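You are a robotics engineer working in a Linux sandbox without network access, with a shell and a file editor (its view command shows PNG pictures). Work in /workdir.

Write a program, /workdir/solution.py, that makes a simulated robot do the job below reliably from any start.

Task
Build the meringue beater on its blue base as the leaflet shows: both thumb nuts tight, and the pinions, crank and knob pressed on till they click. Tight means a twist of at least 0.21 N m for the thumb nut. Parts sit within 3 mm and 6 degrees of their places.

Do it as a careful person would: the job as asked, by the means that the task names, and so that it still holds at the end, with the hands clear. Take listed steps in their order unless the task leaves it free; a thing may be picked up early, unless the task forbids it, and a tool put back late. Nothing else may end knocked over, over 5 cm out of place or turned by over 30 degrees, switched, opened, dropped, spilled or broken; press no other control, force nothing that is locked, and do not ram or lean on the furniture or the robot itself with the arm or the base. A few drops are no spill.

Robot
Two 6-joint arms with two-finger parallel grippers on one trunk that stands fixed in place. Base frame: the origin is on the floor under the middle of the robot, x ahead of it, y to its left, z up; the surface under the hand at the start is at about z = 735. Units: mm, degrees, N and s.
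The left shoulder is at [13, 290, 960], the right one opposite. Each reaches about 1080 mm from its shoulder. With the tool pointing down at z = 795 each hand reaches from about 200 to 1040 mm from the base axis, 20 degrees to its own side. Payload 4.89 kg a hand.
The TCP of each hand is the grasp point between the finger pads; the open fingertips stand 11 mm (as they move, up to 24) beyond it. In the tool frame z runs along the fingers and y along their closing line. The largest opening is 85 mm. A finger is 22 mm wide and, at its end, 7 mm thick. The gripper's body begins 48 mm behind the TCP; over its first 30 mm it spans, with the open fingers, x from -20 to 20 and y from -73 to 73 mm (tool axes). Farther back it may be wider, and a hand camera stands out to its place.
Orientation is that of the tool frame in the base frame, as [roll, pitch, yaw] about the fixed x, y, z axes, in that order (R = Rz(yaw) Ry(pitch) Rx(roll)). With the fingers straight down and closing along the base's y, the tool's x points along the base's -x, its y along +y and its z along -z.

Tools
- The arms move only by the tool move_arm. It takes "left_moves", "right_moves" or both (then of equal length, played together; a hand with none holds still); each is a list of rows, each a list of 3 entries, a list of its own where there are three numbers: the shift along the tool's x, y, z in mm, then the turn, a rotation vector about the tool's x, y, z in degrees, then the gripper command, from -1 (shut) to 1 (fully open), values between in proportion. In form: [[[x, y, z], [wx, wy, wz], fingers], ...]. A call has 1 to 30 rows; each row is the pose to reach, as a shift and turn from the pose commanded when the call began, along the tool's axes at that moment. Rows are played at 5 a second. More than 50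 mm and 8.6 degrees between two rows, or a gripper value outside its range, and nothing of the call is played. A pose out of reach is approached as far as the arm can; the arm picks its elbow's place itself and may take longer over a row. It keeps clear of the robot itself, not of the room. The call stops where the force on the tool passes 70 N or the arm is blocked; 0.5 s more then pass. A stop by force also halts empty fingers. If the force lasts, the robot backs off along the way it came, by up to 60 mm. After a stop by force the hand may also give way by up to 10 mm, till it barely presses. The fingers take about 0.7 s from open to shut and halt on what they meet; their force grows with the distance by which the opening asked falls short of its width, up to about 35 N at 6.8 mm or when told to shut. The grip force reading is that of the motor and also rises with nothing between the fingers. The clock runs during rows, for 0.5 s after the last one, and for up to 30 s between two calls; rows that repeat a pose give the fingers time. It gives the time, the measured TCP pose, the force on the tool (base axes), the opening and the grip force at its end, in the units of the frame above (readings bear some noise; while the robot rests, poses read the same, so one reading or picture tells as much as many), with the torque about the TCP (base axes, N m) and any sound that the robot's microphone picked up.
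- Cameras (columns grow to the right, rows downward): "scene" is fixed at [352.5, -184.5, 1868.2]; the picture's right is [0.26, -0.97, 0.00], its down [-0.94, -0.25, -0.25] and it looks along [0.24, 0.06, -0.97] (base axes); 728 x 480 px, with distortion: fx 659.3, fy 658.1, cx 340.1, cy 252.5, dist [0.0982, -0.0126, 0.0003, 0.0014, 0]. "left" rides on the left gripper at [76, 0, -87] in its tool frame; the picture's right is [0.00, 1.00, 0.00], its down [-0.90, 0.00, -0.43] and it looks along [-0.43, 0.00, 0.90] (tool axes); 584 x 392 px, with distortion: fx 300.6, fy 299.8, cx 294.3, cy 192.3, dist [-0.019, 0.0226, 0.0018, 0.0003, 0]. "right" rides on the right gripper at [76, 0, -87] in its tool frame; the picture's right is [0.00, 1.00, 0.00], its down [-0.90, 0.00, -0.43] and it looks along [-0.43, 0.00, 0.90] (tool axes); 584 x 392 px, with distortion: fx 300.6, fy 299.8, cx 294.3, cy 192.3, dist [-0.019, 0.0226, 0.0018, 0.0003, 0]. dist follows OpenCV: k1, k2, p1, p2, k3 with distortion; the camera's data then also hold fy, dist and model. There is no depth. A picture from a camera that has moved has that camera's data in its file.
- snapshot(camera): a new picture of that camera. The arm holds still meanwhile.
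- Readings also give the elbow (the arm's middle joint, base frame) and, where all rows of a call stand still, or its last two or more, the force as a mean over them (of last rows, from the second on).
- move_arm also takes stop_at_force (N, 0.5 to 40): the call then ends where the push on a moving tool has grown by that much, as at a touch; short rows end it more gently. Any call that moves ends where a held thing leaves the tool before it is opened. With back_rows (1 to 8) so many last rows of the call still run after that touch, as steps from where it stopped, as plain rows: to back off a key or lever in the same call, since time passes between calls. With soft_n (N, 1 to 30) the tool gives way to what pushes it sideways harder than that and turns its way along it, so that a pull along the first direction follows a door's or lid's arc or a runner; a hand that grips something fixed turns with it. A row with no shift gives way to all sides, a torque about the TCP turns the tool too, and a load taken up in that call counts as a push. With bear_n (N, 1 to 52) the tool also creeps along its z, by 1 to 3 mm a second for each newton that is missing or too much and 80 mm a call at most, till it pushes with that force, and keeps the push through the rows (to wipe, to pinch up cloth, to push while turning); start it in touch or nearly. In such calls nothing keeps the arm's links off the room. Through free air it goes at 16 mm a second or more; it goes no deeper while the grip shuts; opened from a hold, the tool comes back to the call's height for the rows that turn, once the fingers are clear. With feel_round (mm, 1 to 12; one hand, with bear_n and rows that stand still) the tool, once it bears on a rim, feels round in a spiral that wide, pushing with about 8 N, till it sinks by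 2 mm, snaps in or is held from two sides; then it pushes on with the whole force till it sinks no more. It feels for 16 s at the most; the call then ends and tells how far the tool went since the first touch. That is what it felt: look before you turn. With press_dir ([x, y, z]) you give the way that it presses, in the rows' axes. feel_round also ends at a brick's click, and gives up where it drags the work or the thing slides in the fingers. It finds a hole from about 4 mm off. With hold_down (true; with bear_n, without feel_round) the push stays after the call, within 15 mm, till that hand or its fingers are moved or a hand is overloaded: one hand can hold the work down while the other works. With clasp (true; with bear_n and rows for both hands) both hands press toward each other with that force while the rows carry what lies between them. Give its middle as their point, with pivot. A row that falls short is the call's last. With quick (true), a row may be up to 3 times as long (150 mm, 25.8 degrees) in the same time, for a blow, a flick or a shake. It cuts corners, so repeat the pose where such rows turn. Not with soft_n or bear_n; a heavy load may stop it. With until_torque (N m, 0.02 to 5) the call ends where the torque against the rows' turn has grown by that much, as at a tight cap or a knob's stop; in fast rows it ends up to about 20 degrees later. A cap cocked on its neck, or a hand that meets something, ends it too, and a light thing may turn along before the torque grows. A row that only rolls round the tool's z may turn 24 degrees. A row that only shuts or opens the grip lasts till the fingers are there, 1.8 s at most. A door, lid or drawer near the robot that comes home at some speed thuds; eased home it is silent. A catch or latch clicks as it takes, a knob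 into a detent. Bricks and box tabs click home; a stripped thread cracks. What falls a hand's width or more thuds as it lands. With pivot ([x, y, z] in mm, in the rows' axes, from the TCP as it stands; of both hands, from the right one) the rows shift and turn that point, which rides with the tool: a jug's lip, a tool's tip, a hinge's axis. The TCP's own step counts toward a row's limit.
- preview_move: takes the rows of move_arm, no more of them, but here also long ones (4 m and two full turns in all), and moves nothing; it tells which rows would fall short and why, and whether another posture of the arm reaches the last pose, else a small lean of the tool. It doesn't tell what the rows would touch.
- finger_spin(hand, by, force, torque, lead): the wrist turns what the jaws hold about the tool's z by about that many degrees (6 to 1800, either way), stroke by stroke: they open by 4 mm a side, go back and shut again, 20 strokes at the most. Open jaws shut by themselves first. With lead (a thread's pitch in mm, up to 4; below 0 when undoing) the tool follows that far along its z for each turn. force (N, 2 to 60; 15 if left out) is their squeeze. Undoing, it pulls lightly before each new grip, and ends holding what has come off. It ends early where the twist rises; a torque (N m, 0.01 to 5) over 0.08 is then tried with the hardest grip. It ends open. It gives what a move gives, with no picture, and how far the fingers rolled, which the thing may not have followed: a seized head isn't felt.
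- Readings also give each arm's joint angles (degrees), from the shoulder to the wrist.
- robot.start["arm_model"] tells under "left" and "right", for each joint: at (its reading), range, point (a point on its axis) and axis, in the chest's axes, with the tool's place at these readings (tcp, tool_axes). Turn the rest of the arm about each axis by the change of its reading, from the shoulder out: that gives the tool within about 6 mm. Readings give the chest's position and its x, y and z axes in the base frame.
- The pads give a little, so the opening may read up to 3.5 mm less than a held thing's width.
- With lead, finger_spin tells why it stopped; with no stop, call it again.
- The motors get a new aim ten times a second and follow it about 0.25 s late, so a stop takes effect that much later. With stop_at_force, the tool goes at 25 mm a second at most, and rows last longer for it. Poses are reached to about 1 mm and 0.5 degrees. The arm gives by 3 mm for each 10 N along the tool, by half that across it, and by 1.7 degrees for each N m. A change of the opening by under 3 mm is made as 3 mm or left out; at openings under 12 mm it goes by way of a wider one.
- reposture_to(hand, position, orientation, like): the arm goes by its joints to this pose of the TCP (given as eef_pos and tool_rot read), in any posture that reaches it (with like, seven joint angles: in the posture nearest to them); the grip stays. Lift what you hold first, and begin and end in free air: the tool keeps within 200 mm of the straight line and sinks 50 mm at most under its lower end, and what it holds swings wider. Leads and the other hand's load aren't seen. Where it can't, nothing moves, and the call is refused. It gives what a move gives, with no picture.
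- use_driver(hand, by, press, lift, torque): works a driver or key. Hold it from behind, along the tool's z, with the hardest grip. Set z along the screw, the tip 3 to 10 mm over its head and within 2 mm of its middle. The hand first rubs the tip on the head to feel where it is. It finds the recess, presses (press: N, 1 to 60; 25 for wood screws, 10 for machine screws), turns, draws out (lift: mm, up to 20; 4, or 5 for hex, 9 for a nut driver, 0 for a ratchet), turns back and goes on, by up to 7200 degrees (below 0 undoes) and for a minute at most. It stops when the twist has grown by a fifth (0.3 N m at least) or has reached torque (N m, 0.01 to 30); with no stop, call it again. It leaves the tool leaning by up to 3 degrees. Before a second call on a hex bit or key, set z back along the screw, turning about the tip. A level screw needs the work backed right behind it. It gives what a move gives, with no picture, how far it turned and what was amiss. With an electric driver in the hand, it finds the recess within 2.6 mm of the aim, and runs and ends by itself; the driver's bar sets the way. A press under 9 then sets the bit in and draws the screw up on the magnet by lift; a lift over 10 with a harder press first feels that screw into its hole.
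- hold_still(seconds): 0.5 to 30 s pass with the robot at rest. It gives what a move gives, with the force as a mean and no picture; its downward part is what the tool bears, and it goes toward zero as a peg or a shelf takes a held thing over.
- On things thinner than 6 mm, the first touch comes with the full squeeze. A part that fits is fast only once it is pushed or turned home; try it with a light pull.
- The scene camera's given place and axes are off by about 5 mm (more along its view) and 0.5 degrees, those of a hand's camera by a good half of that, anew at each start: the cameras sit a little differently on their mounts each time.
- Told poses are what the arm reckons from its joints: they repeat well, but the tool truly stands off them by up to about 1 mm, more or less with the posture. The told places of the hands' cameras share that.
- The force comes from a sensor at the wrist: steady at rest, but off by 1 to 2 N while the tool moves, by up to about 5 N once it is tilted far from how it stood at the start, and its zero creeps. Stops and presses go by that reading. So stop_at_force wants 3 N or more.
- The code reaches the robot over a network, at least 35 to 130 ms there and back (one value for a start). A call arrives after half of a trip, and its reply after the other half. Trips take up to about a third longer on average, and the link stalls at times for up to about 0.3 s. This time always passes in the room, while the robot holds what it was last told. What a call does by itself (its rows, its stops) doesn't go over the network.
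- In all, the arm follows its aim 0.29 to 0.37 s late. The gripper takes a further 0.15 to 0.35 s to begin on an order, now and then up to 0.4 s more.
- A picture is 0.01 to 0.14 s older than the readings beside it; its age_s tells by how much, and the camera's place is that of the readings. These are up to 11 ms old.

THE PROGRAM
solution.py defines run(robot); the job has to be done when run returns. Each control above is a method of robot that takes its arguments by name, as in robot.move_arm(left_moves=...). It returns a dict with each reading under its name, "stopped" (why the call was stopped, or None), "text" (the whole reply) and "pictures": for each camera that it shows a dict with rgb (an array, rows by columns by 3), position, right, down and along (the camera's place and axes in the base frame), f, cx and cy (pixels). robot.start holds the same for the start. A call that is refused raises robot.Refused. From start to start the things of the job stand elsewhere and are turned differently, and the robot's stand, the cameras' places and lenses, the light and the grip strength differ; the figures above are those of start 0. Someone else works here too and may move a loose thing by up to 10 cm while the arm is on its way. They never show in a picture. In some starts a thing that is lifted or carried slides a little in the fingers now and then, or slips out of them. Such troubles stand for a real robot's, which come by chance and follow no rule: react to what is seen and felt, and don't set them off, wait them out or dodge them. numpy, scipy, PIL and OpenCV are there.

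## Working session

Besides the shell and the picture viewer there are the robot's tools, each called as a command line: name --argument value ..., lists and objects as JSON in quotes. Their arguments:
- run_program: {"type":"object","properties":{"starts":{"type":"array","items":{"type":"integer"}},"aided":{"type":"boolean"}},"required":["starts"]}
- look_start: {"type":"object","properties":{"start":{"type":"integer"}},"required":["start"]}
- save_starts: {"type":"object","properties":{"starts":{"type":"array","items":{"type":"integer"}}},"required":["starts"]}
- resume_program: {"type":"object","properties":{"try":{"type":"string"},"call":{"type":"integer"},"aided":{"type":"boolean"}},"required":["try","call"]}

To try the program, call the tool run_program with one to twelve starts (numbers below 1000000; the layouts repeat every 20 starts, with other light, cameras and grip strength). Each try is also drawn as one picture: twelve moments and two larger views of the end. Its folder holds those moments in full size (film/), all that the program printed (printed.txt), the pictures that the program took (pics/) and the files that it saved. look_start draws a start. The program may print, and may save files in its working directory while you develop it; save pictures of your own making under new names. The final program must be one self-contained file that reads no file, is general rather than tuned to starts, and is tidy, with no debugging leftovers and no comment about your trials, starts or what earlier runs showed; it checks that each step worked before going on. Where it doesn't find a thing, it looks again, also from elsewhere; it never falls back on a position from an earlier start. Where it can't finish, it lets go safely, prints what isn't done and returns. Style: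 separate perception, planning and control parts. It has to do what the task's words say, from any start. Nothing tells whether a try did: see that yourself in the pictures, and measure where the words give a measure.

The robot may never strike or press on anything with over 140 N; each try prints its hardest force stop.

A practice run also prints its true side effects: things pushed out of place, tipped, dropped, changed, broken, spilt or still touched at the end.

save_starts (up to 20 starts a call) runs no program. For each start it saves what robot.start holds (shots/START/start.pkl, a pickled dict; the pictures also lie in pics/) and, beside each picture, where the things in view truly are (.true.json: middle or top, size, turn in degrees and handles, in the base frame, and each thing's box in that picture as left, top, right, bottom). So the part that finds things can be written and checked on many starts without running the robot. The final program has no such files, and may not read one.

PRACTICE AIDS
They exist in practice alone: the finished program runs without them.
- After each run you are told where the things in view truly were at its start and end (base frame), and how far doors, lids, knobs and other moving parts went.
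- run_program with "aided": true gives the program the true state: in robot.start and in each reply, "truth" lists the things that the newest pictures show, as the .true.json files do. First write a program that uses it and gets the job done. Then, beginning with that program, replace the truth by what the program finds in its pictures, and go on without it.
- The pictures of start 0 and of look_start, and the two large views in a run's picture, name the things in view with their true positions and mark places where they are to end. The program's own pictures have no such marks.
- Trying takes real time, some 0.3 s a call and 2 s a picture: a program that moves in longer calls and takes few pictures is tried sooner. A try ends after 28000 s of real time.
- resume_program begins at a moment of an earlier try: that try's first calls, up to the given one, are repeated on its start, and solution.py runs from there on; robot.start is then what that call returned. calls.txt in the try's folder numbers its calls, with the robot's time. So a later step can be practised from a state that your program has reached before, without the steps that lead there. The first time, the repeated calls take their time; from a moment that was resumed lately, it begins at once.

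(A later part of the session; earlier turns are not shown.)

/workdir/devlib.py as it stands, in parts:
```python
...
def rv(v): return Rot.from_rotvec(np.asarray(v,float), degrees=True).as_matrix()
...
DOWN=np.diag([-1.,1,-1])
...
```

View /workdir/tmp/a.png

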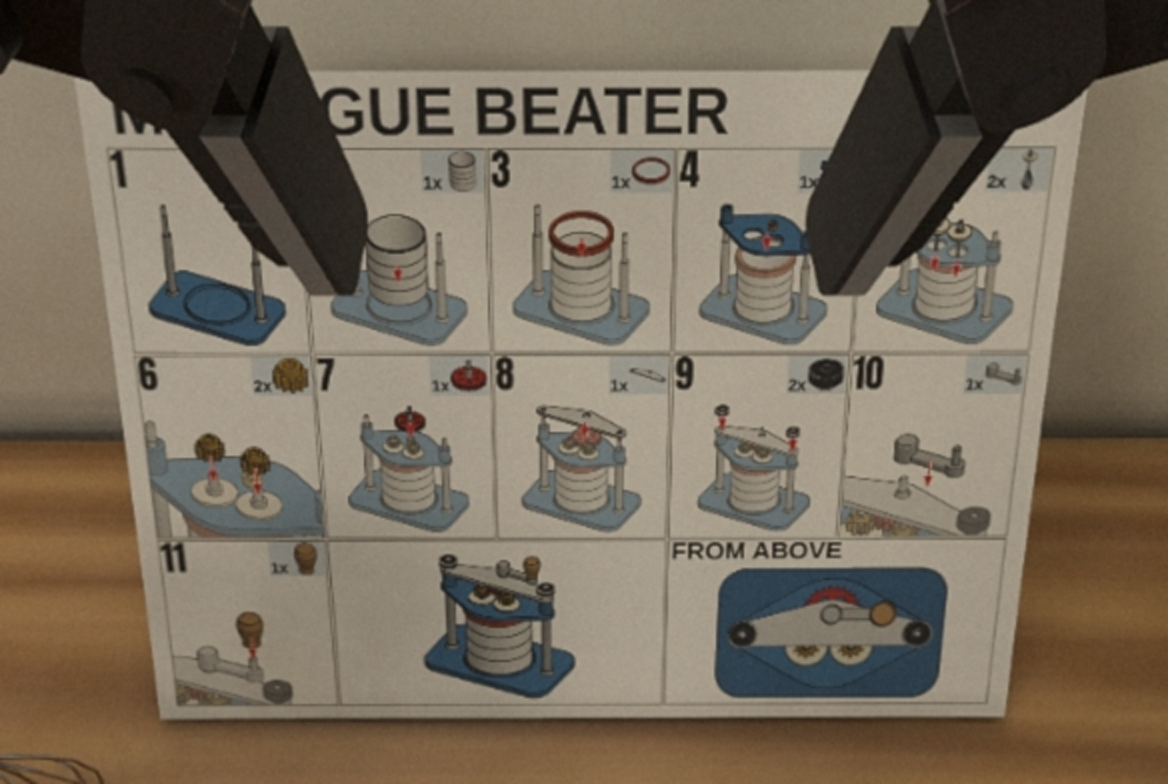

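```bash
cd /workdir; python3 -c "
import cv2, numpy as np, pickle
d='runs/002_start0/'
def L(i):
    im=pickle.load(open(d+f'l{i}.pkl','rb'))['pictures']['left']['rgb'][::-1,::-1,::-1]
    return np.clip(im*1.45,0,255).astype(np.uint8)
ims=[L(i)[110:392,60:560] for i in (0,1,2,5,4,3)]
o=np.vstack([np.hstack([ims[0],ims[2]]),np.hstack([ims[3],ims[5]])])
cv2.imwrite('tmp/a.png',cv2.resize(o,None,fx=1.8,fy=1.8,interpolation=cv2.INTER_CUBIC))
o=np.vstack([np.hstack([L(6)[90:330,100:520],L(8)[90:330,60:480]])])
cv2.imwrite('tmp/b.png',cv2.resize(o,None,fx=2.2,fy=2.2,interpolation=cv2.INTER_CUBIC))
"
```

```text
(no output)
```

View /workdir/tmp/a.png

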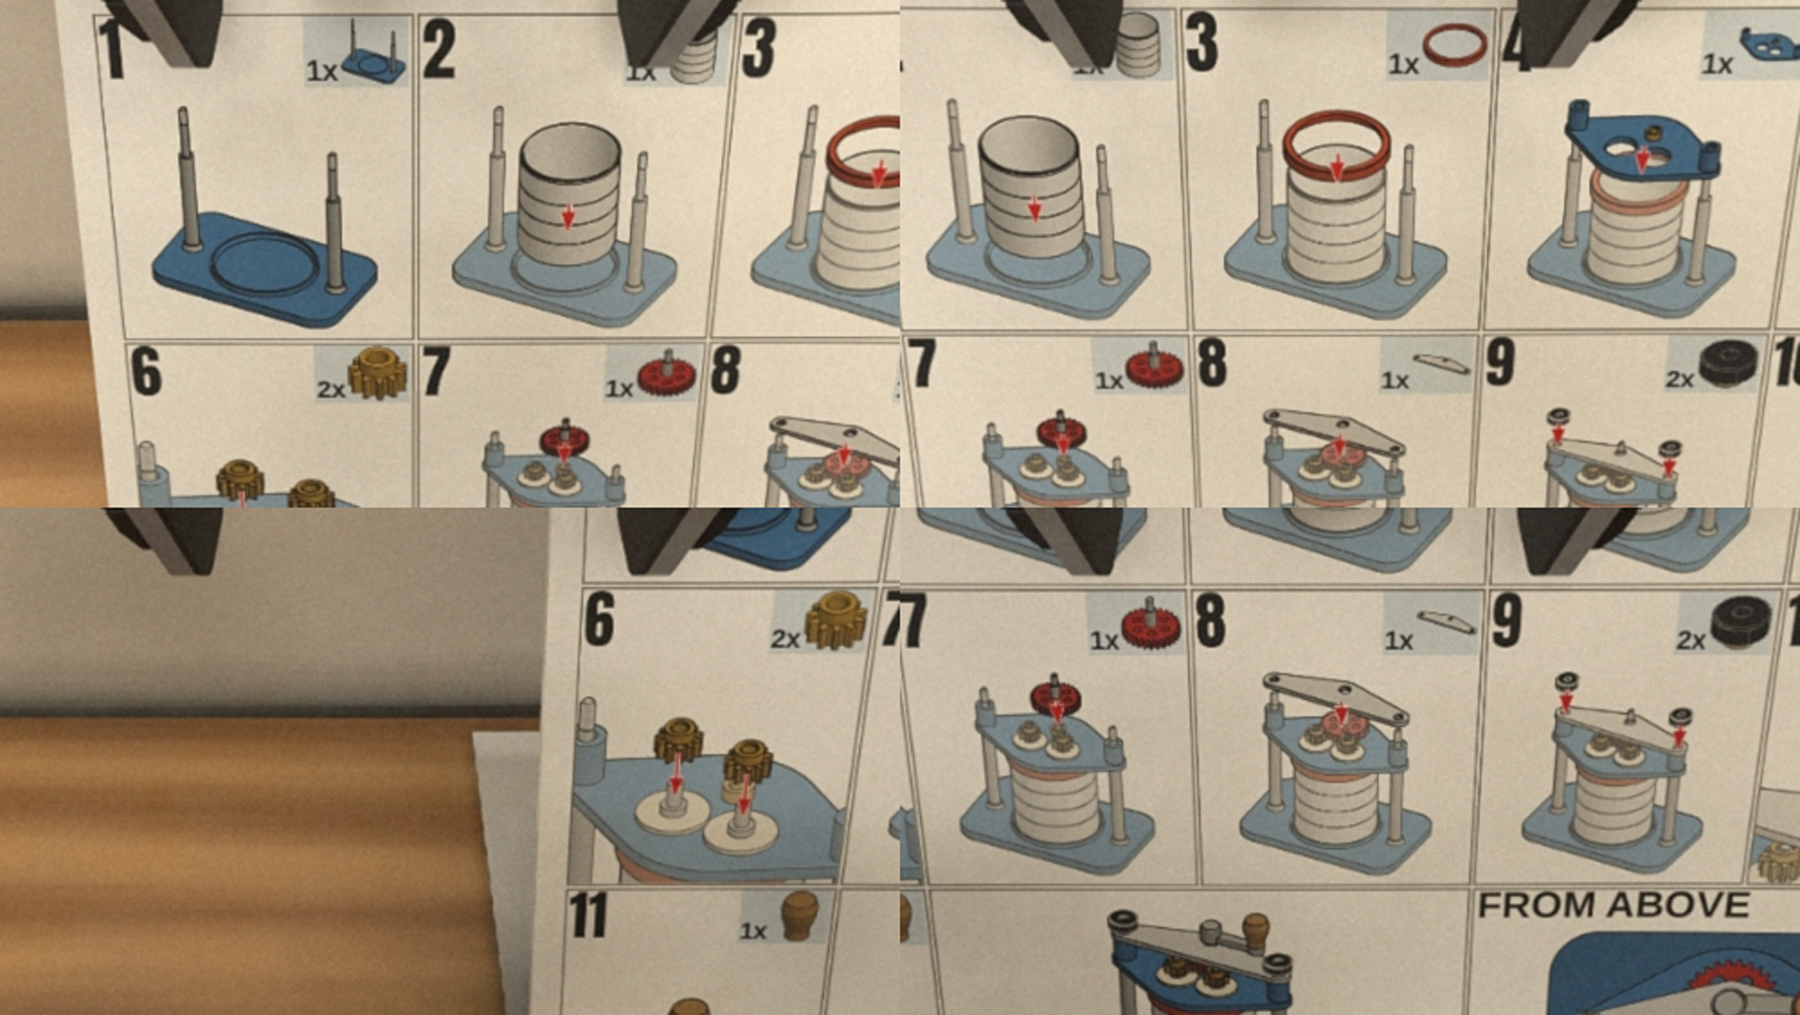

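View /workdir/tmp/b.png

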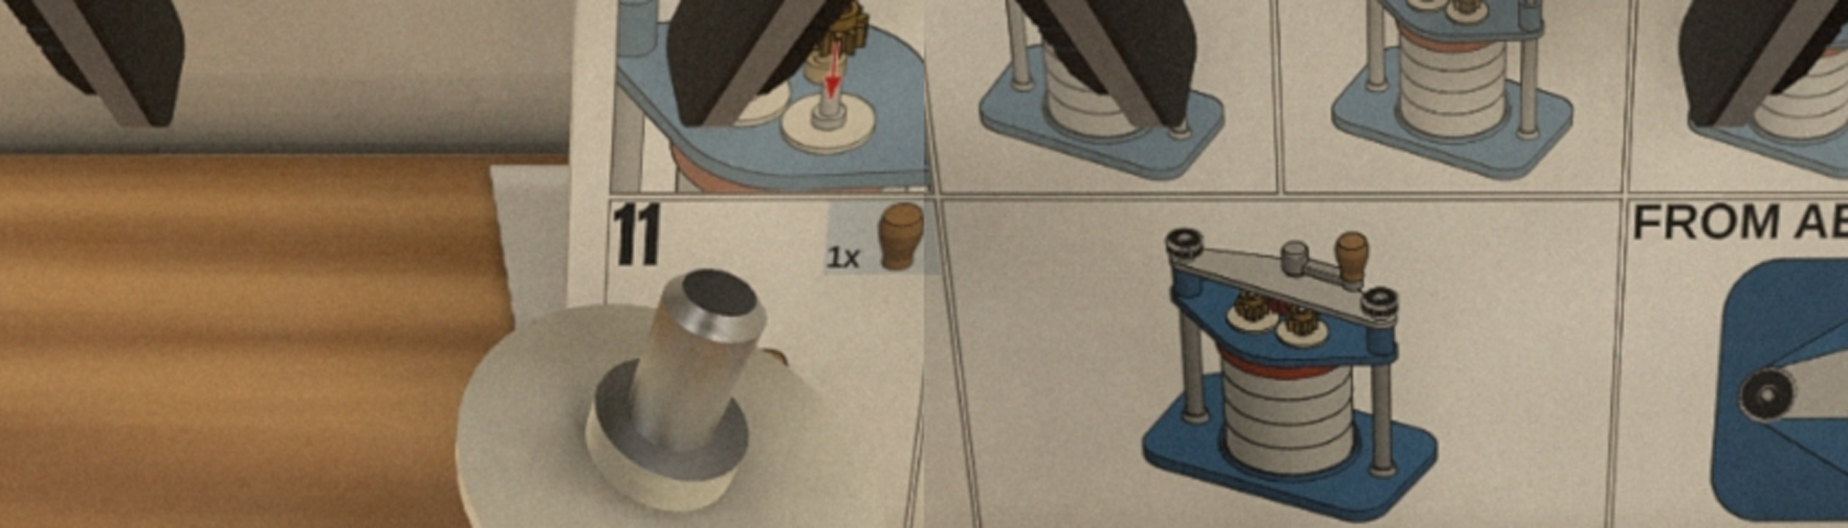

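```bash
cd /workdir; python3 -c "
import pickle, numpy as np
from devlib import *
d='runs/002_start0/'
R=rv([0,-25,0])@DOWN
c=np.array([922,-40,868.]); up=np.array([0.59,0,0.81]); al=R@np.array([-0.43,0,0.9028])
for i,(u,y) in enumerate([(70,120),(70,0),(70,-120),(0,-120),(0,0),(0,120),(-75,120),(-75,0),(-75,-120)]):
    r=pickle.load(open(d+f'l{i}.pkl','rb'));p=r['pictures']['left']
    print(i,np.round(c+up*u+[0,y,0]-al*175,1),p['position'],p['along'])
print(r['truth'][:2], r['taken'])
"; cat runs/002_start0/calls.txt | tr '\n' ';'
```

```text
0 [ 828.3   80.  1036.1] [ 828.5   80.5 1035.5] [ 7.733e-01 -6.000e-04 -6.341e-01]
1 [ 828.3  -40.  1036.1] [ 827.4  -30.2 1034.5] [ 7.738e-01 -7.000e-04 -6.335e-01]
2 [ 828.3 -160.  1036.1] [ 825.8  -34.5 1034.2] [ 0.7754 -0.0019 -0.6314]
3 [ 787.  -160.   979.4] [784.9 -34.1 977.7] [ 0.7757 -0.0016 -0.6311]
4 [787.  -40.  979.4] [785.8  85.2 976.7] [ 0.7755 -0.0025 -0.6314]
5 [787.   80.  979.4] [785.4 205.3 976.9] [ 0.7753 -0.0024 -0.6317]
6 [742.8  80.  918.6] [741.7 204.8 915.8] [ 0.7757 -0.0016 -0.631 ]
7 [742.8 -40.  918.6] [741.9  84.9 915.6] [ 0.7749 -0.0015 -0.6321]
8 [ 742.8 -160.   918.6] [741.4 -35.4 916.4] [ 0.7751 -0.0013 -0.6318]
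[{'name': 'beater base', 'centre': [681.0, -56.0, 829.0], 'size': [212.0, 132.0, 188.0], 'yaw': -89.0, 'tilt': 0, 'foot_top_z': [735.0, 923.0]}, {'name': 'beater jar', 'centre': [477.0, 150.0, 791.0], 'size': [100.0, 100.0, 112.0], 'yaw': 88.0, 'tilt': 0, 'foot_top_z': [735.0, 847.0]}] 
1 1.5 s move_arm;2 3.5 s move_arm;3 3.5 s snapshot;4 5.4 s move_arm;5 5.5 s snapshot;6 7.8 s move_arm;7 7.9 s snapshot;8 9.7 s move_arm;9 9.8 s snapshot;10 11.2 s move_arm;11 11.2 s snapshot;12 12.7 s move_arm;13 12.8 s snapshot;14 14.3 s move_arm;15 14.6 s snapshot;16 15.9 s move_arm;17 15.9 s snapshot;18 17.4 s move_arm;19 17.5 s snapshot;20 19.0 s move_arm;21 19.1 s snapshot;
```

View /workdir/runs/002_start0/film.png

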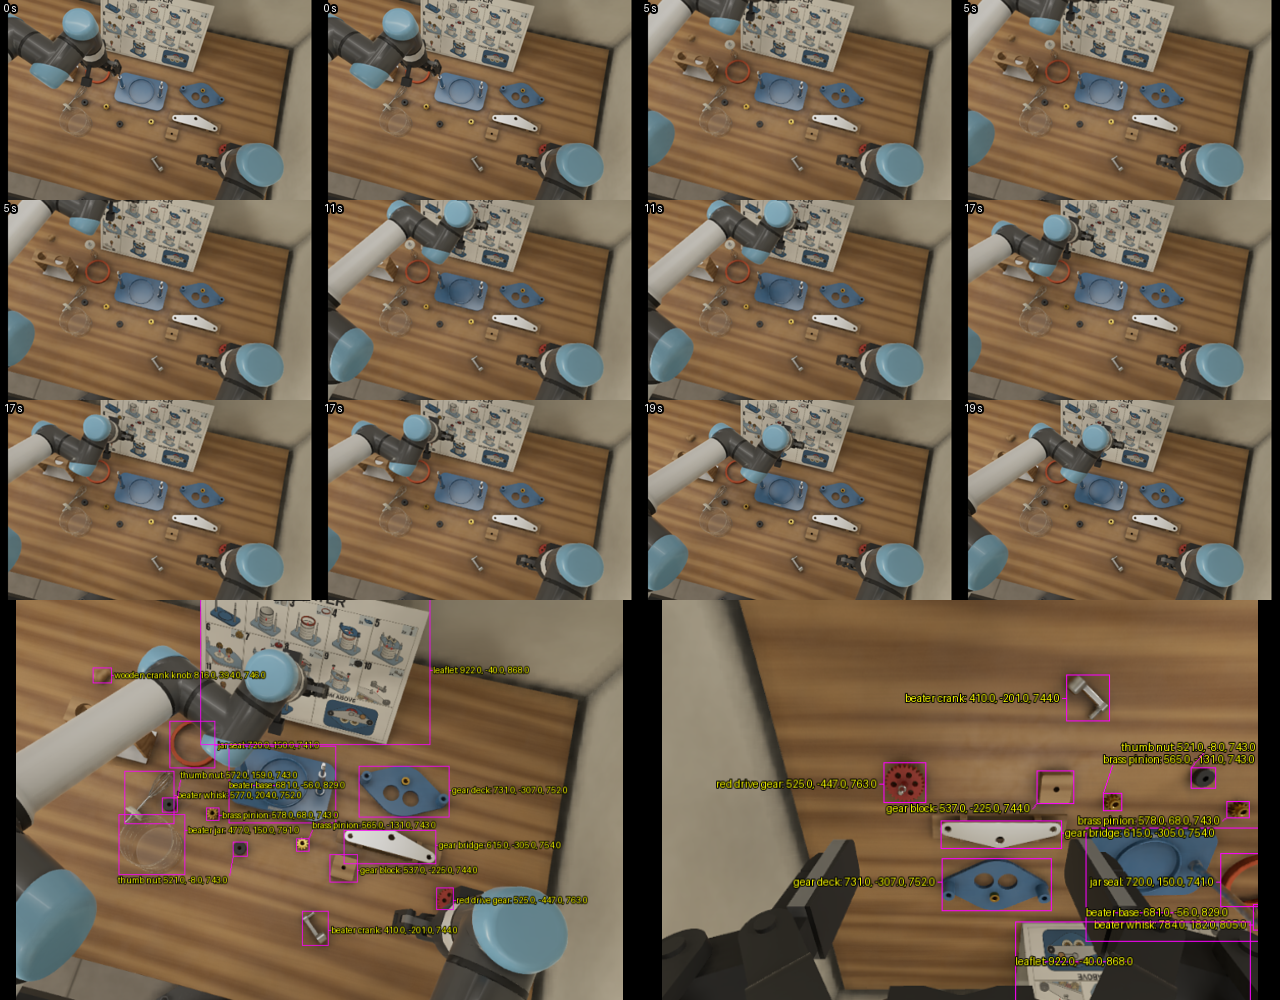

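```bash
cd /workdir; python3 -c "
import pickle, numpy as np
for i in [0,11,14,18]:
    s=pickle.load(open(f'shots/{i}/start.pkl','rb'))
    for h in ['left','right']:
        m=s['arm_model'][h]; P=np.array(m['point']); A=np.array(m['axis'])
        def dist(i,j):
            d=P[j]-P[i]; return np.linalg.norm(d-A[i]*(d@A[i])), d@A[i]
        print(i,h,P[0],s['chest position'],np.round([dist(0,1),dist(1,3),dist(3,4),dist(4,5),dist(5,6)],1).tolist(), np.round(np.array(m['tcp'])-P[6],1), m['at'])
"
cat > devlib.py <<'EOF'
import numpy as np, cv2, pickle
from scipy.spatial.transform import Rotation as Rot
def rpy(r): return Rot.from_euler('xyz', r, degrees=True).as_matrix()
def rv(v): return Rot.from_rotvec(np.asarray(v,float), degrees=True).as_matrix()
def tov(R): return Rot.from_matrix(R).as_rotvec(degrees=True)
DOWN=np.diag([-1.,1,-1])
def down(yaw=0,tilt=0): return rv([0,0,yaw])@rv([0,-tilt,0])@DOWN
CAM=np.array([76.,0,-87])
def project(p,X):
    X=np.atleast_2d(X)-p['position']; z=X@p['along']; x=X@p['right']/z; y=X@p['down']/z
    k1,k2,p1,p2,k3=p['dist']; r=x*x+y*y; k=1+k1*r+k2*r*r
    return np.c_[p['cx']+p['f']*(x*k+2*p1*x*y+p2*(r+2*x*x)),p['cy']+p['fy']*(y*k+p1*(r+2*y*y)+2*p2*x*y)]
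class Bot:
    def __init__(s, robot):
        s.r=robot; s.last=robot.start; s.cmd={}; s.g={}
        for h in ('left','right'):
            s.cmd[h]=s.meas(h); s.g[h]=1.0
        s.n=0
    def meas(s,h): return np.array(s.last[h+'_eef_pos'],float), rpy(s.last[h+'_tool_rot'])
    def go(s,h,p=None,R=None,g=None,step=45,astep=8,hold=0,**kw):
        p0,R0=s.cmd[h]
        p=p0 if p is None else np.array(p,float); R=R0 if R is None else R
        g=s.g[h] if g is None else g
        w=tov(R0.T@R); n=int(max(1,np.ceil(np.linalg.norm(p-p0)/step),np.ceil(np.linalg.norm(w)/astep)))
        poses=[(p0+(p-p0)*k/n,R0@rv(w*k/n)) for k in range(1,n+1)]+[(p,R)]*hold
        while poses:
            part,poses=poses[:30],poses[30:]
            a,A=s.cmd[h]
            rows=[[list(A.T@(q-a)),list(tov(A.T@Q)),g] for q,Q in part]
            s.last=s.r.move_arm(**{h+'_moves':rows},**kw); s.g[h]=g
            m=s.meas(h)
            if s.last['stopped']:
                s.cmd[h]=m; print('STOP',s.last['stopped']); break
            s.cmd[h]=part[-1]
            if np.linalg.norm(m[0]-part[-1][0])>4 and np.linalg.norm(s.last[h+'_ft_force'])<5 and not poses:
                print('SHORT',np.round(part[-1][0]),m[0],[l for l in s.last['text'].split('\n') if ':' not in l or l.split(':')[0] not in s.last][:3]); s.cmd[h]=m
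        return s.last
    def snap(s,c,name=None):
        r=s.r.snapshot(camera=c); r['state']={k:v for k,v in s.last.items() if k not in('pictures','truth')}
        if name: pickle.dump(r,open(name+'.pkl','wb'))
        return r
    def look(s,h,target,dist,R,name=None,up=0):
        al=R@rv([0,up,0])@np.array([-0.43,0,0.9028])
        s.go(h,np.array(target)-al*dist-R@CAM,R,hold=2)
        return s.snap(h,name)
EOF
cat > solution.py <<'EOF'
import sys, os
sys.path.insert(0,'/workdir')
from devlib import *
def run(robot):
    b=Bot(robot)
    b.go('left',[500,400,1050])
    h='right'
    def views(name,c,yaws,d=135,tilt=0,top=True):
        c=np.array(c,float)
        if top: b.look(h,c,d,down(yaws[0]),name+'_top',up=22)
        for y in yaws:
            b.go(h,b.cmd[h][0]*[1,1,0]+[0,0,900])
            b.go(h,None,down(y,tilt))
            b.look(h,c,d+25,down(y,tilt),f'{name}_{y}',up=0)
        b.go(h,b.cmd[h][0]*[1,1,0]+[0,0,900])
        b.go(h,None,down(0))
    views('crank',[410,-201,744],[0,50,-40,140],d=125,tilt=15)
    views('gear',[525,-447,763],[0,60],d=135,tilt=25)
    views('bridge',[615,-305,754],[0,-90],d=150,tilt=25)
    views('deck',[731,-307,752],[0],d=170,tilt=25)
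    b.go(h,[500,-200,900])
    views('pinion',[565,-131,743],[-10],d=115,tilt=25)
    views('nut',[521,-8,743],[0],d=115,tilt=25)
    b.go(h,[550,-56,1000])
    b.look(h,[681,-56,745],290,down(0),'base_top',up=22)
    b.look(h,[681,-56,830],230,down(0,35),'base_side')
    b.look(h,[681,-136,900],150,down(0,35),'post_side')
    b.go(h,[550,-56,1050],down(0))
    b.go(h,[500,-400,1050])
    h='left'
    b.go(h,[650,150,1000])
    b.look(h,[720,150,741],235,down(0),'seal_top',up=22)
    b.look(h,[577,204,752],200,down(0),'whisk_top',up=22)
    b.look(h,[477,150,791],200,down(0),'jar_top',up=22)
    b.look(h,[477,150,791],200,down(0,35),'jar_side')
    b.go(h,[600,150,1000])
    b.look(h,[784,182,810],240,down(0,40),'whisk_side')
    b.go(h,[650,250,1000],down(0))
    b.go(h,[850,394,1000],down(0))
    b.look(h,[816,394,746],130,down(0),'knob_top',up=22)
    b.go(h,[850,394,1000],down(0))
    b.go(h,[816,394,1000],down(-90))
    b.look(h,[816,394,746],160,down(-90,25),'knob_a')
EOF
```

```text
0 left [ 60. 420.   0.] [-0.0, -0.0, 960.1] [[138.0, 0.0], [425.0, 131.0], [391.9, -0.0], [0.1, 127.0], [100.0, 100.0]] [   0.     0.  -142.1] [19.87, 26.27, 0.0, 77.63, 103.9, 89.99, 19.86]
0 right [  60. -420.    0.] [-0.0, -0.0, 960.1] [[138.0, 0.0], [425.0, -131.0], [392.0, -0.1], [0.0, -127.0], [100.0, -99.9]] [   0.2    0.  -142.1] [-12.4, -19.74, 0.0, 116.08, 96.39, 89.99, -12.34]
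11 left [ 60. 420.   0.] [0.1, 0.0, 960.0] [[138.0, 0.0], [425.0, 131.0], [392.1, -0.0], [0.1, 127.0], [99.9, 100.1]] [-1.000e-01  0.000e+00 -1.421e+02] [21.4, 15.35, 0.0, 93.52, 108.84, 89.98, 21.45]
11 right [  60. -420.    0.] [0.1, 0.0, 960.0] [[138.0, 0.0], [425.0, -131.0], [392.0, 0.0], [0.0, -127.0], [100.0, -100.0]] [ 1.000e-01 -2.000e-01 -1.421e+02] [-8.63, 16.37, 0.0, 91.62, 108.05, 90.09, -8.66]
14 left [ 60. 420.   0.] [-0.1, -0.0, 959.9] [[138.0, 0.0], [425.0, 131.1], [392.0, 0.0], [0.0, 127.1], [100.0, 100.0]] [-1.00e-01 -1.00e-01 -1.42e+02] [-24.21, 5.62, 0.0, 107.91, 113.5, 89.99, -24.2]
14 right [  60. -420.    0.] [-0.1, -0.0, 959.9] [[138.0, 0.0], [425.0, -131.0], [392.0, -0.0], [0.0, -127.0], [100.0, -100.0]] [ 1.00e-01 -2.00e-01 -1.42e+02] [-31.21, -33.53, 0.0, 125.33, 91.89, 90.07, -31.3]
18 left [ 60. 420.   0.] [-0.0, -0.1, 960.0] [[138.0, 0.0], [425.1, 131.0], [392.0, -0.0], [0.0, 127.0], [100.0, 100.0]] [-1.00e-01 -2.00e-01 -1.42e+02] [23.02, 22.17, 0.0, 84.27, 106.44, 89.91, 23.07]
18 right [  60. -420.    0.] [-0.0, -0.1, 960.0] [[138.0, 0.0], [425.0, -131.0], [392.0, -0.0], [0.0, -127.0], [99.9, -100.0]] [-1.000e-01  1.000e-01 -1.421e+02] [-10.93, -7.35, 0.0, 110.98, 103.59, 89.97, -10.92]
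```

run_program --starts '[0]' --aided true

```text
start 0: the program ran to its end; ended at 139 s after 99 calls; force stops 0; side effects: none; picture: runs/003_start0/film.png
truly, at the start (base frame, mm): beater base middle [681.0, -56.0, 829.0], turned -89.0 degrees; beater jar middle [477.0, 150.0, 791.0], turned 88.0 degrees; jar seal middle [720.0, 150.0, 741.0], turned -96.0 degrees; gear deck middle [731.0, -307.0, 752.0], turned -93.0 degrees; beater whisk middle [577.0, 204.0, 752.0], turned -123.0 degrees; beater whisk middle [784.0, 182.0, 805.0], turned -165.0 degrees; red drive gear middle [525.0, -447.0, 763.0], turned 151.0 degrees; gear bridge middle [615.0, -305.0, 754.0], turned -90.0 degrees; brass pinion middle [578.0, 68.0, 743.0], turned 165.0 degrees; brass pinion middle [565.0, -131.0, 743.0], turned 48.0 degrees; thumb nut middle [572.0, 159.0, 743.0], turned -10.0 degrees; thumb nut middle [521.0, -8.0, 743.0], turned 145.0 degrees; beater crank middle [410.0, -201.0, 744.0], turned 50.0 degrees; wooden crank knob middle [816.0, 394.0, 746.0], turned -92.0 degrees; whisk rack middle [685.0, 305.0, 800.0], turned -90.0 degrees; leaflet middle [922.0, -40.0, 868.0], turned -90.0 degrees
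truly, at the end (base frame, mm): beater base middle [686.0, -58.0, 829.0], turned -86.0 degrees; beater jar middle [477.0, 150.0, 791.0], turned 88.0 degrees; jar seal middle [720.0, 150.0, 741.0], turned -96.0 degrees; gear deck middle [731.0, -307.0, 752.0], turned -93.0 degrees; beater whisk middle [577.0, 204.0, 752.0], turned -123.0 degrees; beater whisk middle [784.0, 182.0, 805.0], turned -165.0 degrees; red drive gear middle [525.0, -447.0, 763.0], turned 151.0 degrees; gear bridge middle [615.0, -305.0, 754.0], turned -90.0 degrees; brass pinion middle [578.0, 68.0, 743.0], turned 165.0 degrees; brass pinion middle [565.0, -131.0, 743.0], turned 48.0 degrees; thumb nut middle [572.0, 159.0, 743.0], turned -10.0 degrees; thumb nut middle [521.0, -8.0, 743.0], turned 145.0 degrees; beater crank middle [410.0, -201.0, 744.0], turned 50.0 degrees; wooden crank knob middle [816.0, 394.0, 746.0], turned -92.0 degrees; whisk rack middle [674.0, 313.0, 800.0], turned -97.0 degrees; bridge rest middle [609.0, -305.0, 743.0], turned -90.0 degrees
STOP stopped in row 4 (right hand): the arm was blocked; the commanded pose is now the measured one
```

```bash
cd /workdir; cat > crop.py <<'EOF'
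import pickle, numpy as np, cv2, sys
from devlib import *
def load(f):
    r=pickle.load(open(f,'rb')); return list(r['pictures'].values())[0]
def crop(f,c,half_mm,size=400,gain=1.3,flip=True):
    p=load(f); u=project(p,np.array(c,float))[0]; d=(np.array(c)-p['position'])@p['along']
    h=half_mm*p['f']/d; s=size/(2*h)
    M=np.array([[s,0,size/2-s*u[0]],[0,s,size/2-s*u[1]]])
    im=cv2.warpAffine(p['rgb'][:,:,::-1],M,(size,size),flags=cv2.INTER_CUBIC)
    im=np.clip(im*gain,0,255).astype(np.uint8)
    if flip: im=im[::-1,::-1].copy()
    cv2.putText(im,f.split('/')[-1][:-4],(3,14),0,0.5,(0,255,255),1)
    return im
def grid(ims,n,out):
    while len(ims)%n: ims.append(np.zeros_like(ims[0]))
    cv2.imwrite(out,np.vstack([np.hstack(ims[i:i+n]) for i in range(0,len(ims),n)]))
EOF
python3 -c "
from crop import *
d='runs/003_start0/'
ims=[crop(d+f'crank_{k}.pkl',[410,-201,744],42) for k in ['top',0,50,-40,140]]
ims+=[crop(d+f'gear_{k}.pkl',[525,-447,757],38) for k in ['top',0,60]]
ims+=[crop(d+f'pinion_{k}.pkl',[565,-131,743],18) for k in ['top',-10]]
ims+=[crop(d+f'nut_{k}.pkl',[521,-8,743],22) for k in ['top',0]]
grid(ims,4,'tmp/a.png')
ims=[crop(d+f'bridge_{k}.pkl',[615,-305,754],115,530) for k in ['top',0,-90]]
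ims+=[crop(d+f'deck_{k}.pkl',[731,-307,745],110,530) for k in ['top',0]]
ims+=[crop(d+f'base_top.pkl',[681,-56,745],130,530)]
grid(ims,3,'tmp/b.png')
"
```

```text
(no output)
```

View /workdir/tmp/a.png

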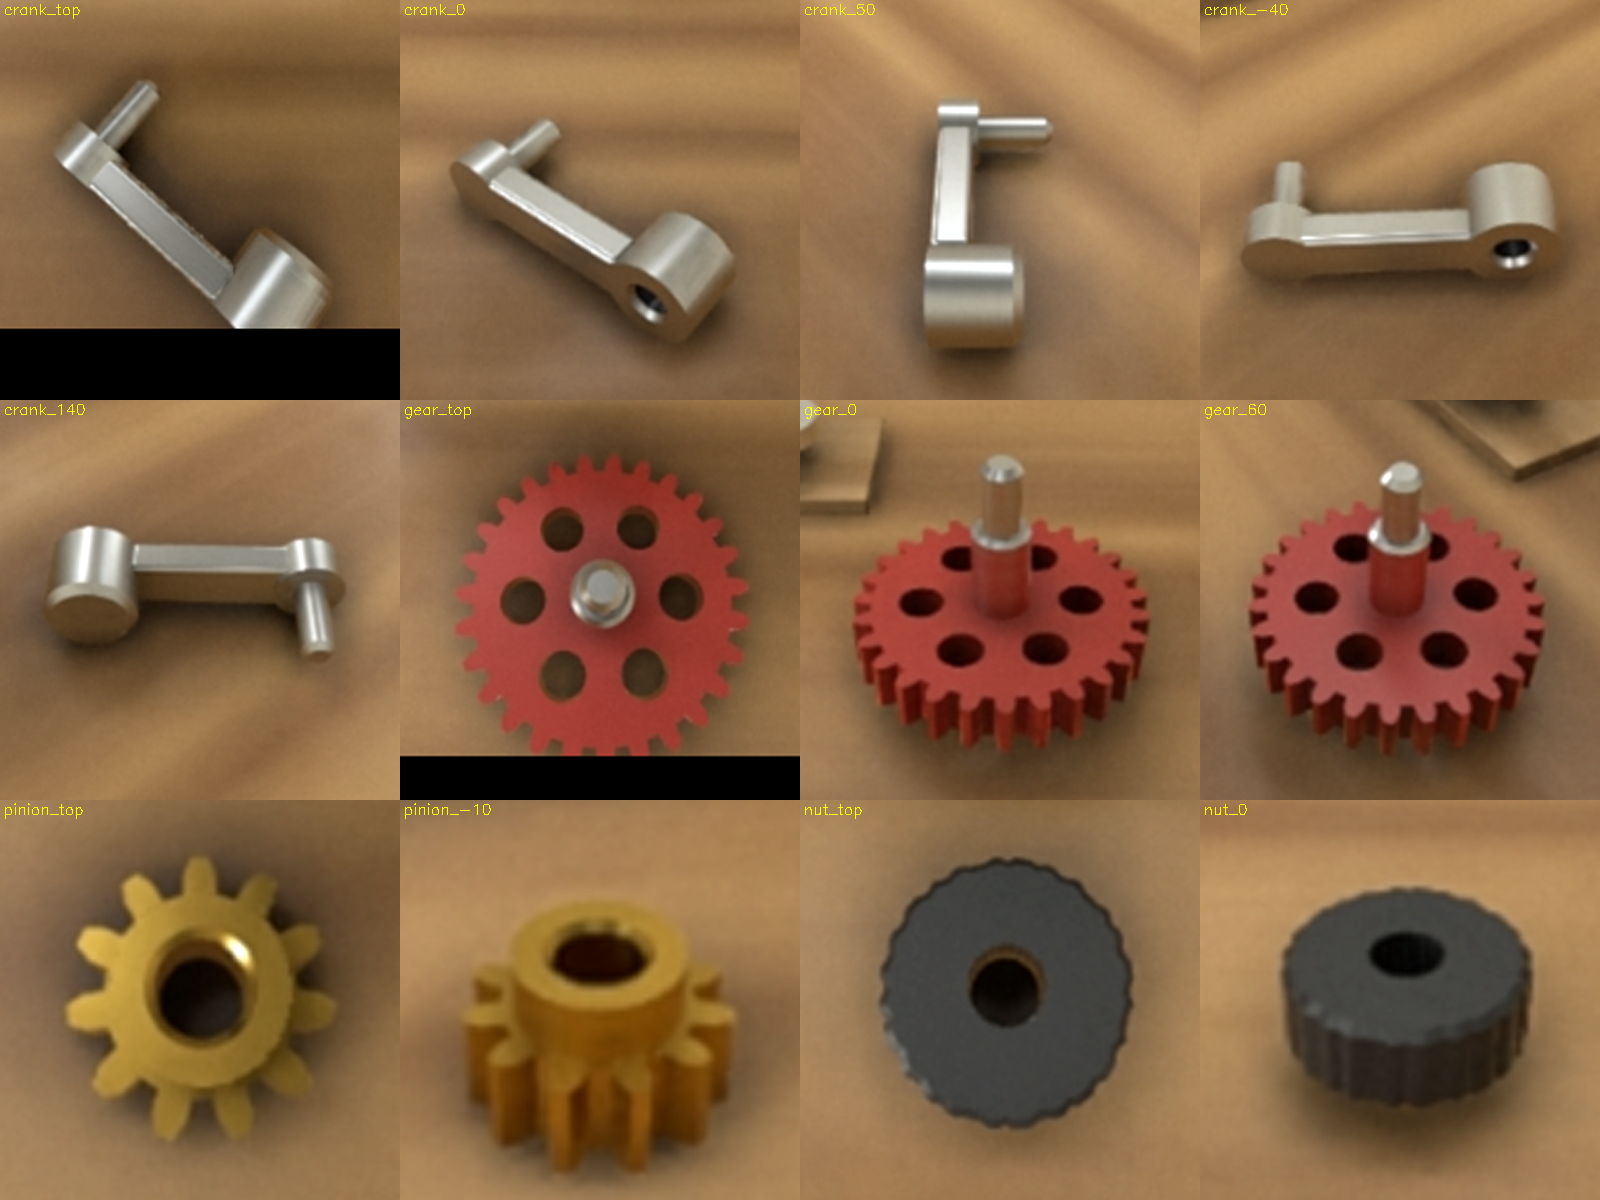

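View /workdir/tmp/b.png

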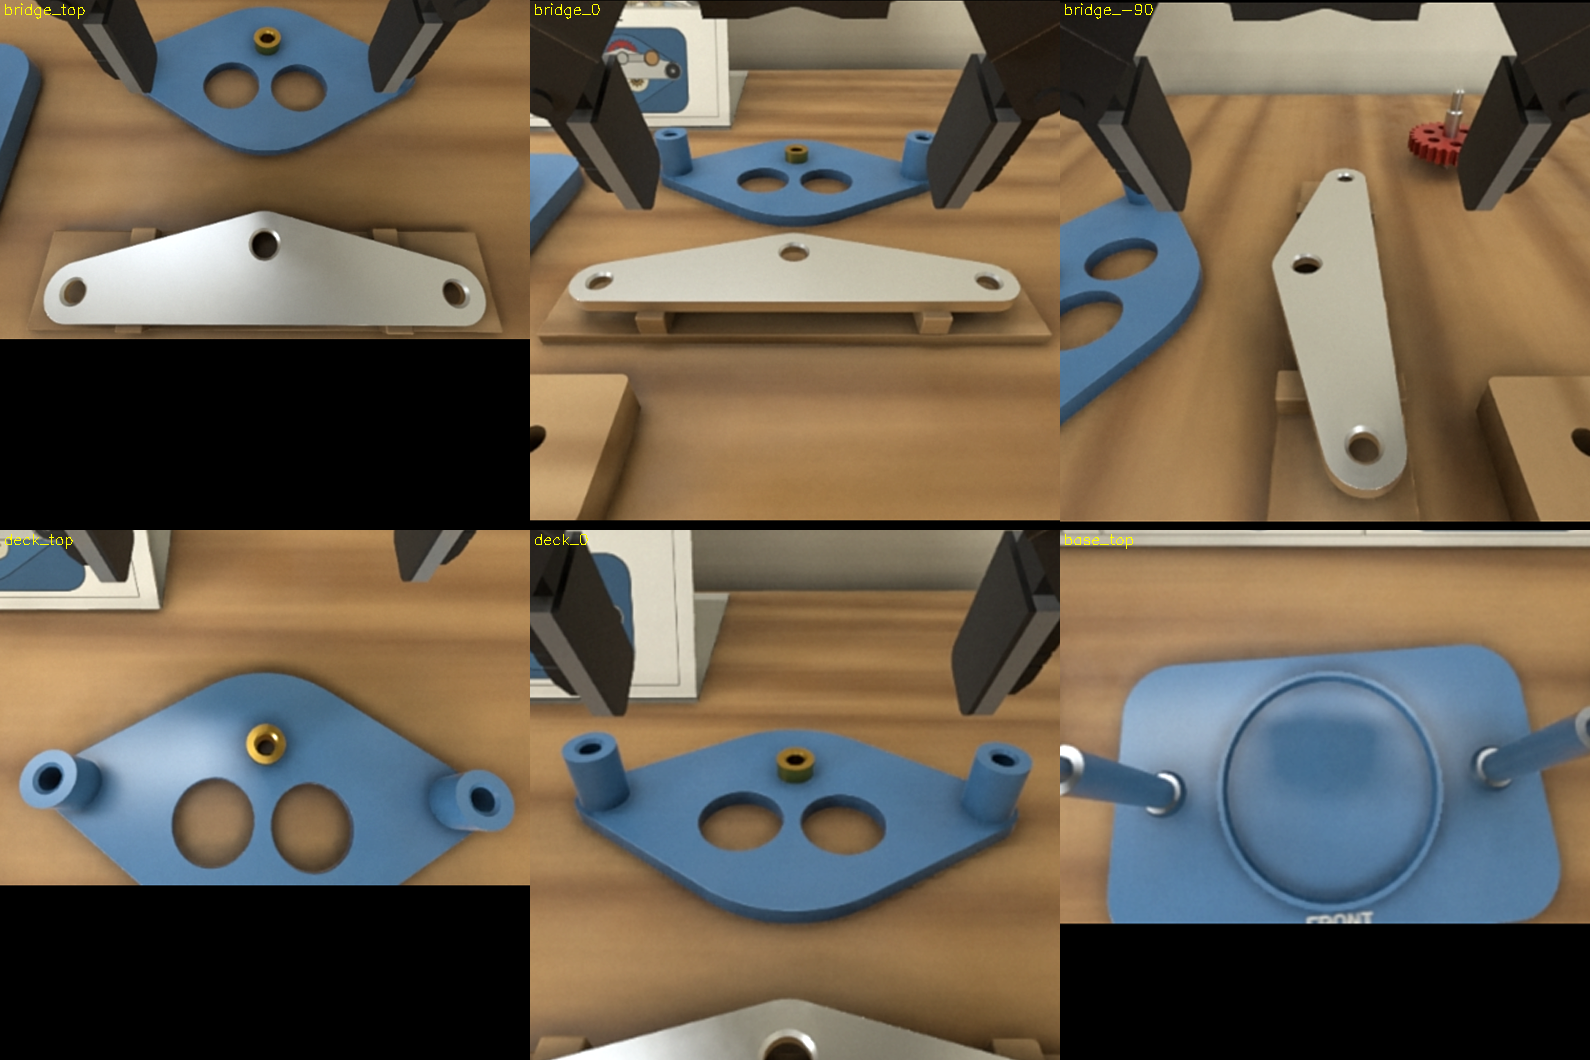

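```bash
cd /workdir; python3 -c "
from crop import *
d='runs/003_start0/'
ims=[crop(d+'base_side.pkl',[681,-56,830],130,530),crop(d+'post_side.pkl',[681,-136,890],55,530),crop(d+'seal_top.pkl',[720,150,741],75,530)]
ims+=[crop(d+'whisk_top.pkl',[577,204,752],85,530),crop(d+'jar_top.pkl',[477,150,791],90,530),crop(d+'jar_side.pkl',[477,150,791],90,530)]
ims+=[crop(d+'whisk_side.pkl',[784,182,805],90,530),crop(d+'knob_top.pkl',[816,394,746],30,530),crop(d+'knob_a.pkl',[816,394,746],30,530)]
grid(ims,3,'tmp/a.png')
"
```

```text
(no output)
```

View /workdir/tmp/a.png

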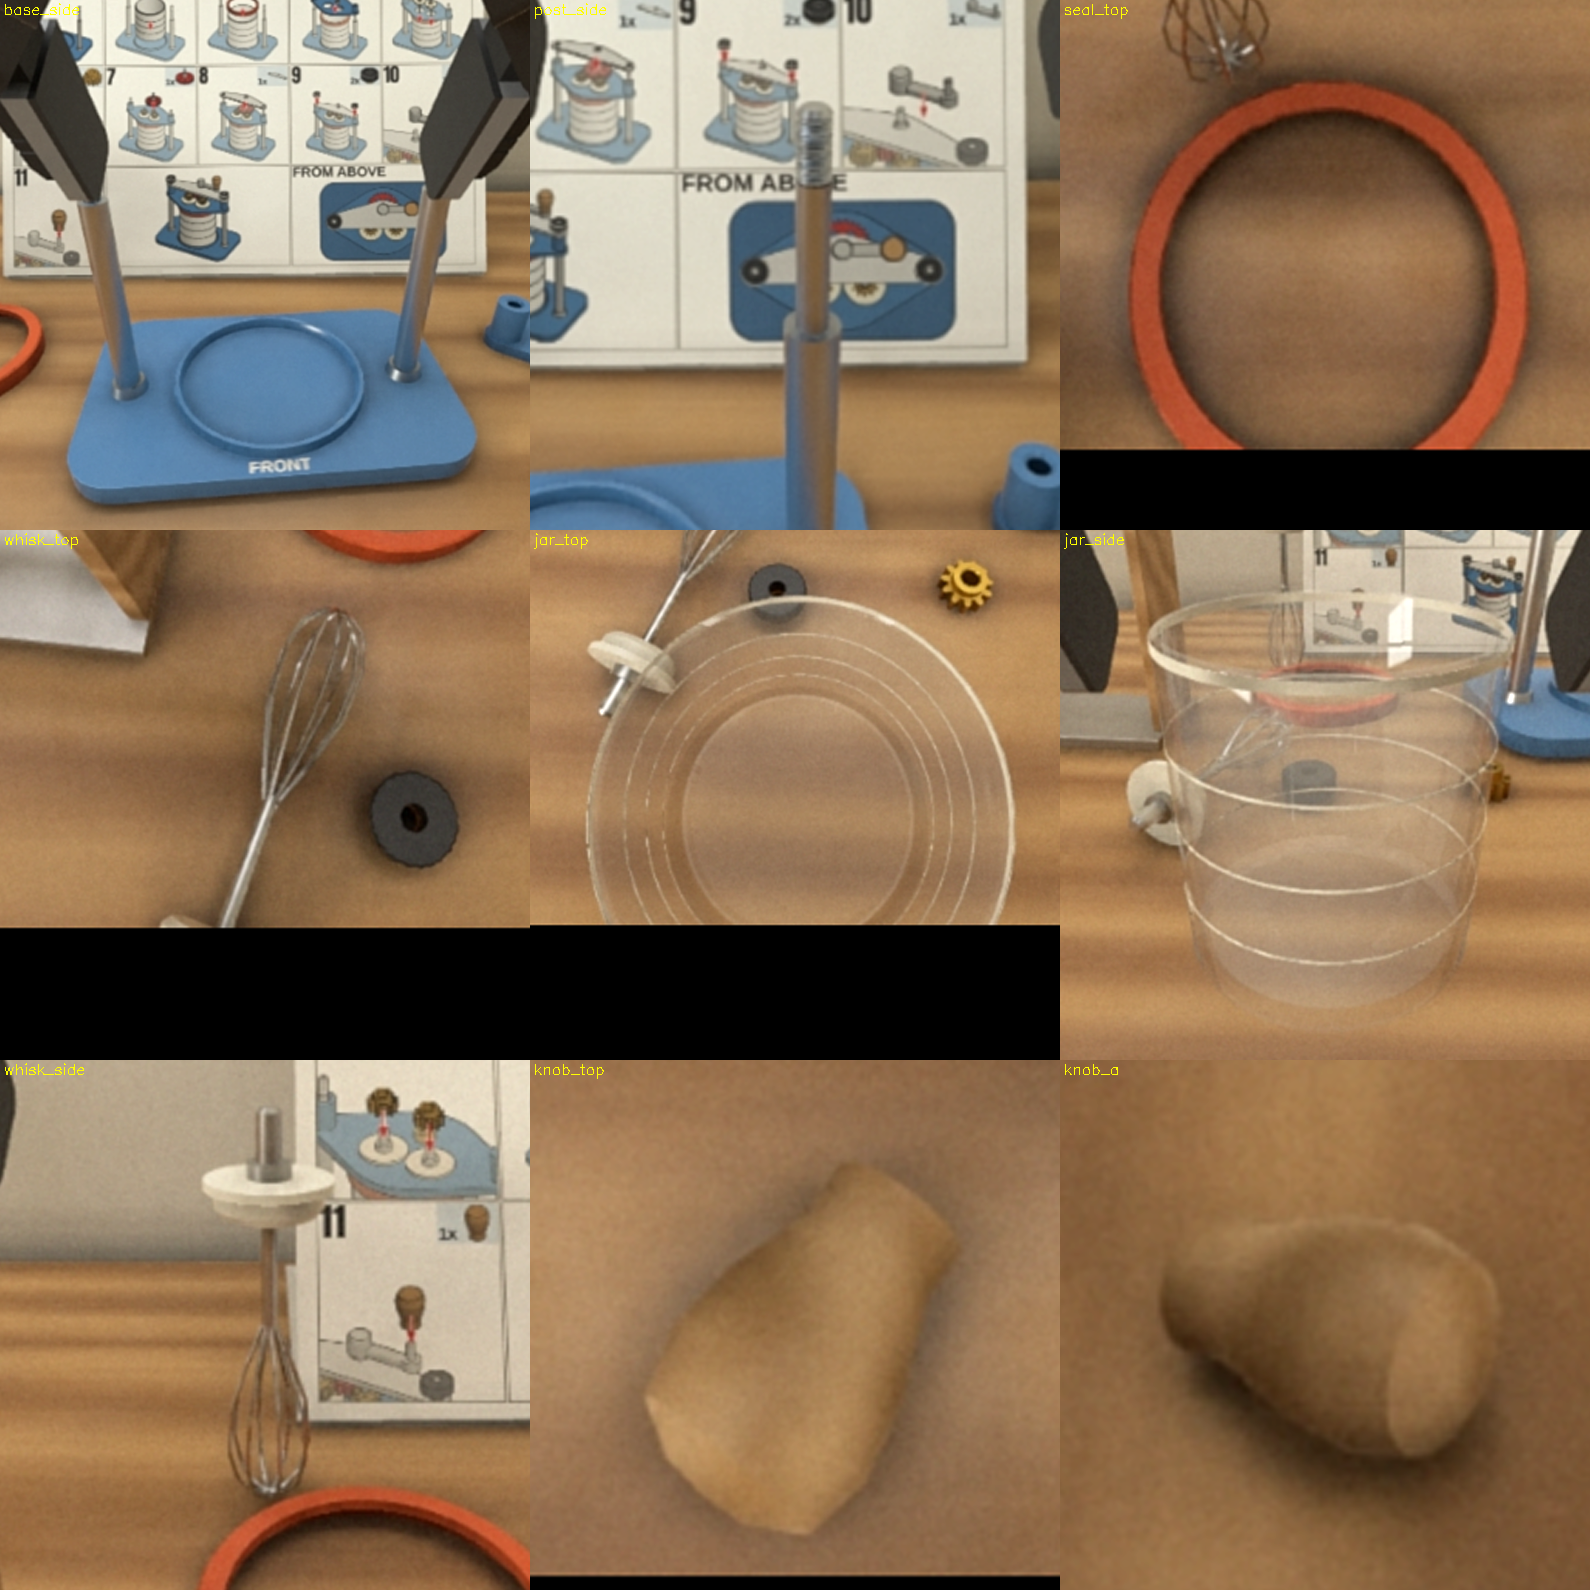

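```bash
cd /workdir
cat > solution.py <<'EOF'
import sys, os, time
sys.path.insert(0,'/workdir')
from devlib import *
def run(robot):
    print(time.time())
    b=Bot(robot)
    b.go('left',[300,480,1100]); b.go('right',[300,-480,1100])
    b.snap('scene','scene')
    for h,s in (('left',1),('right',-1)):
        for i,(x,y) in enumerate([(450,200),(720,200)]):
            b.go(h,[x,s*y-30,1060],down(0),hold=1)
            b.snap(h,f'{h}{i}')
        b.go(h,[300,s*480,1100])
    print(time.time())
EOF
```

```text
(no output)
```

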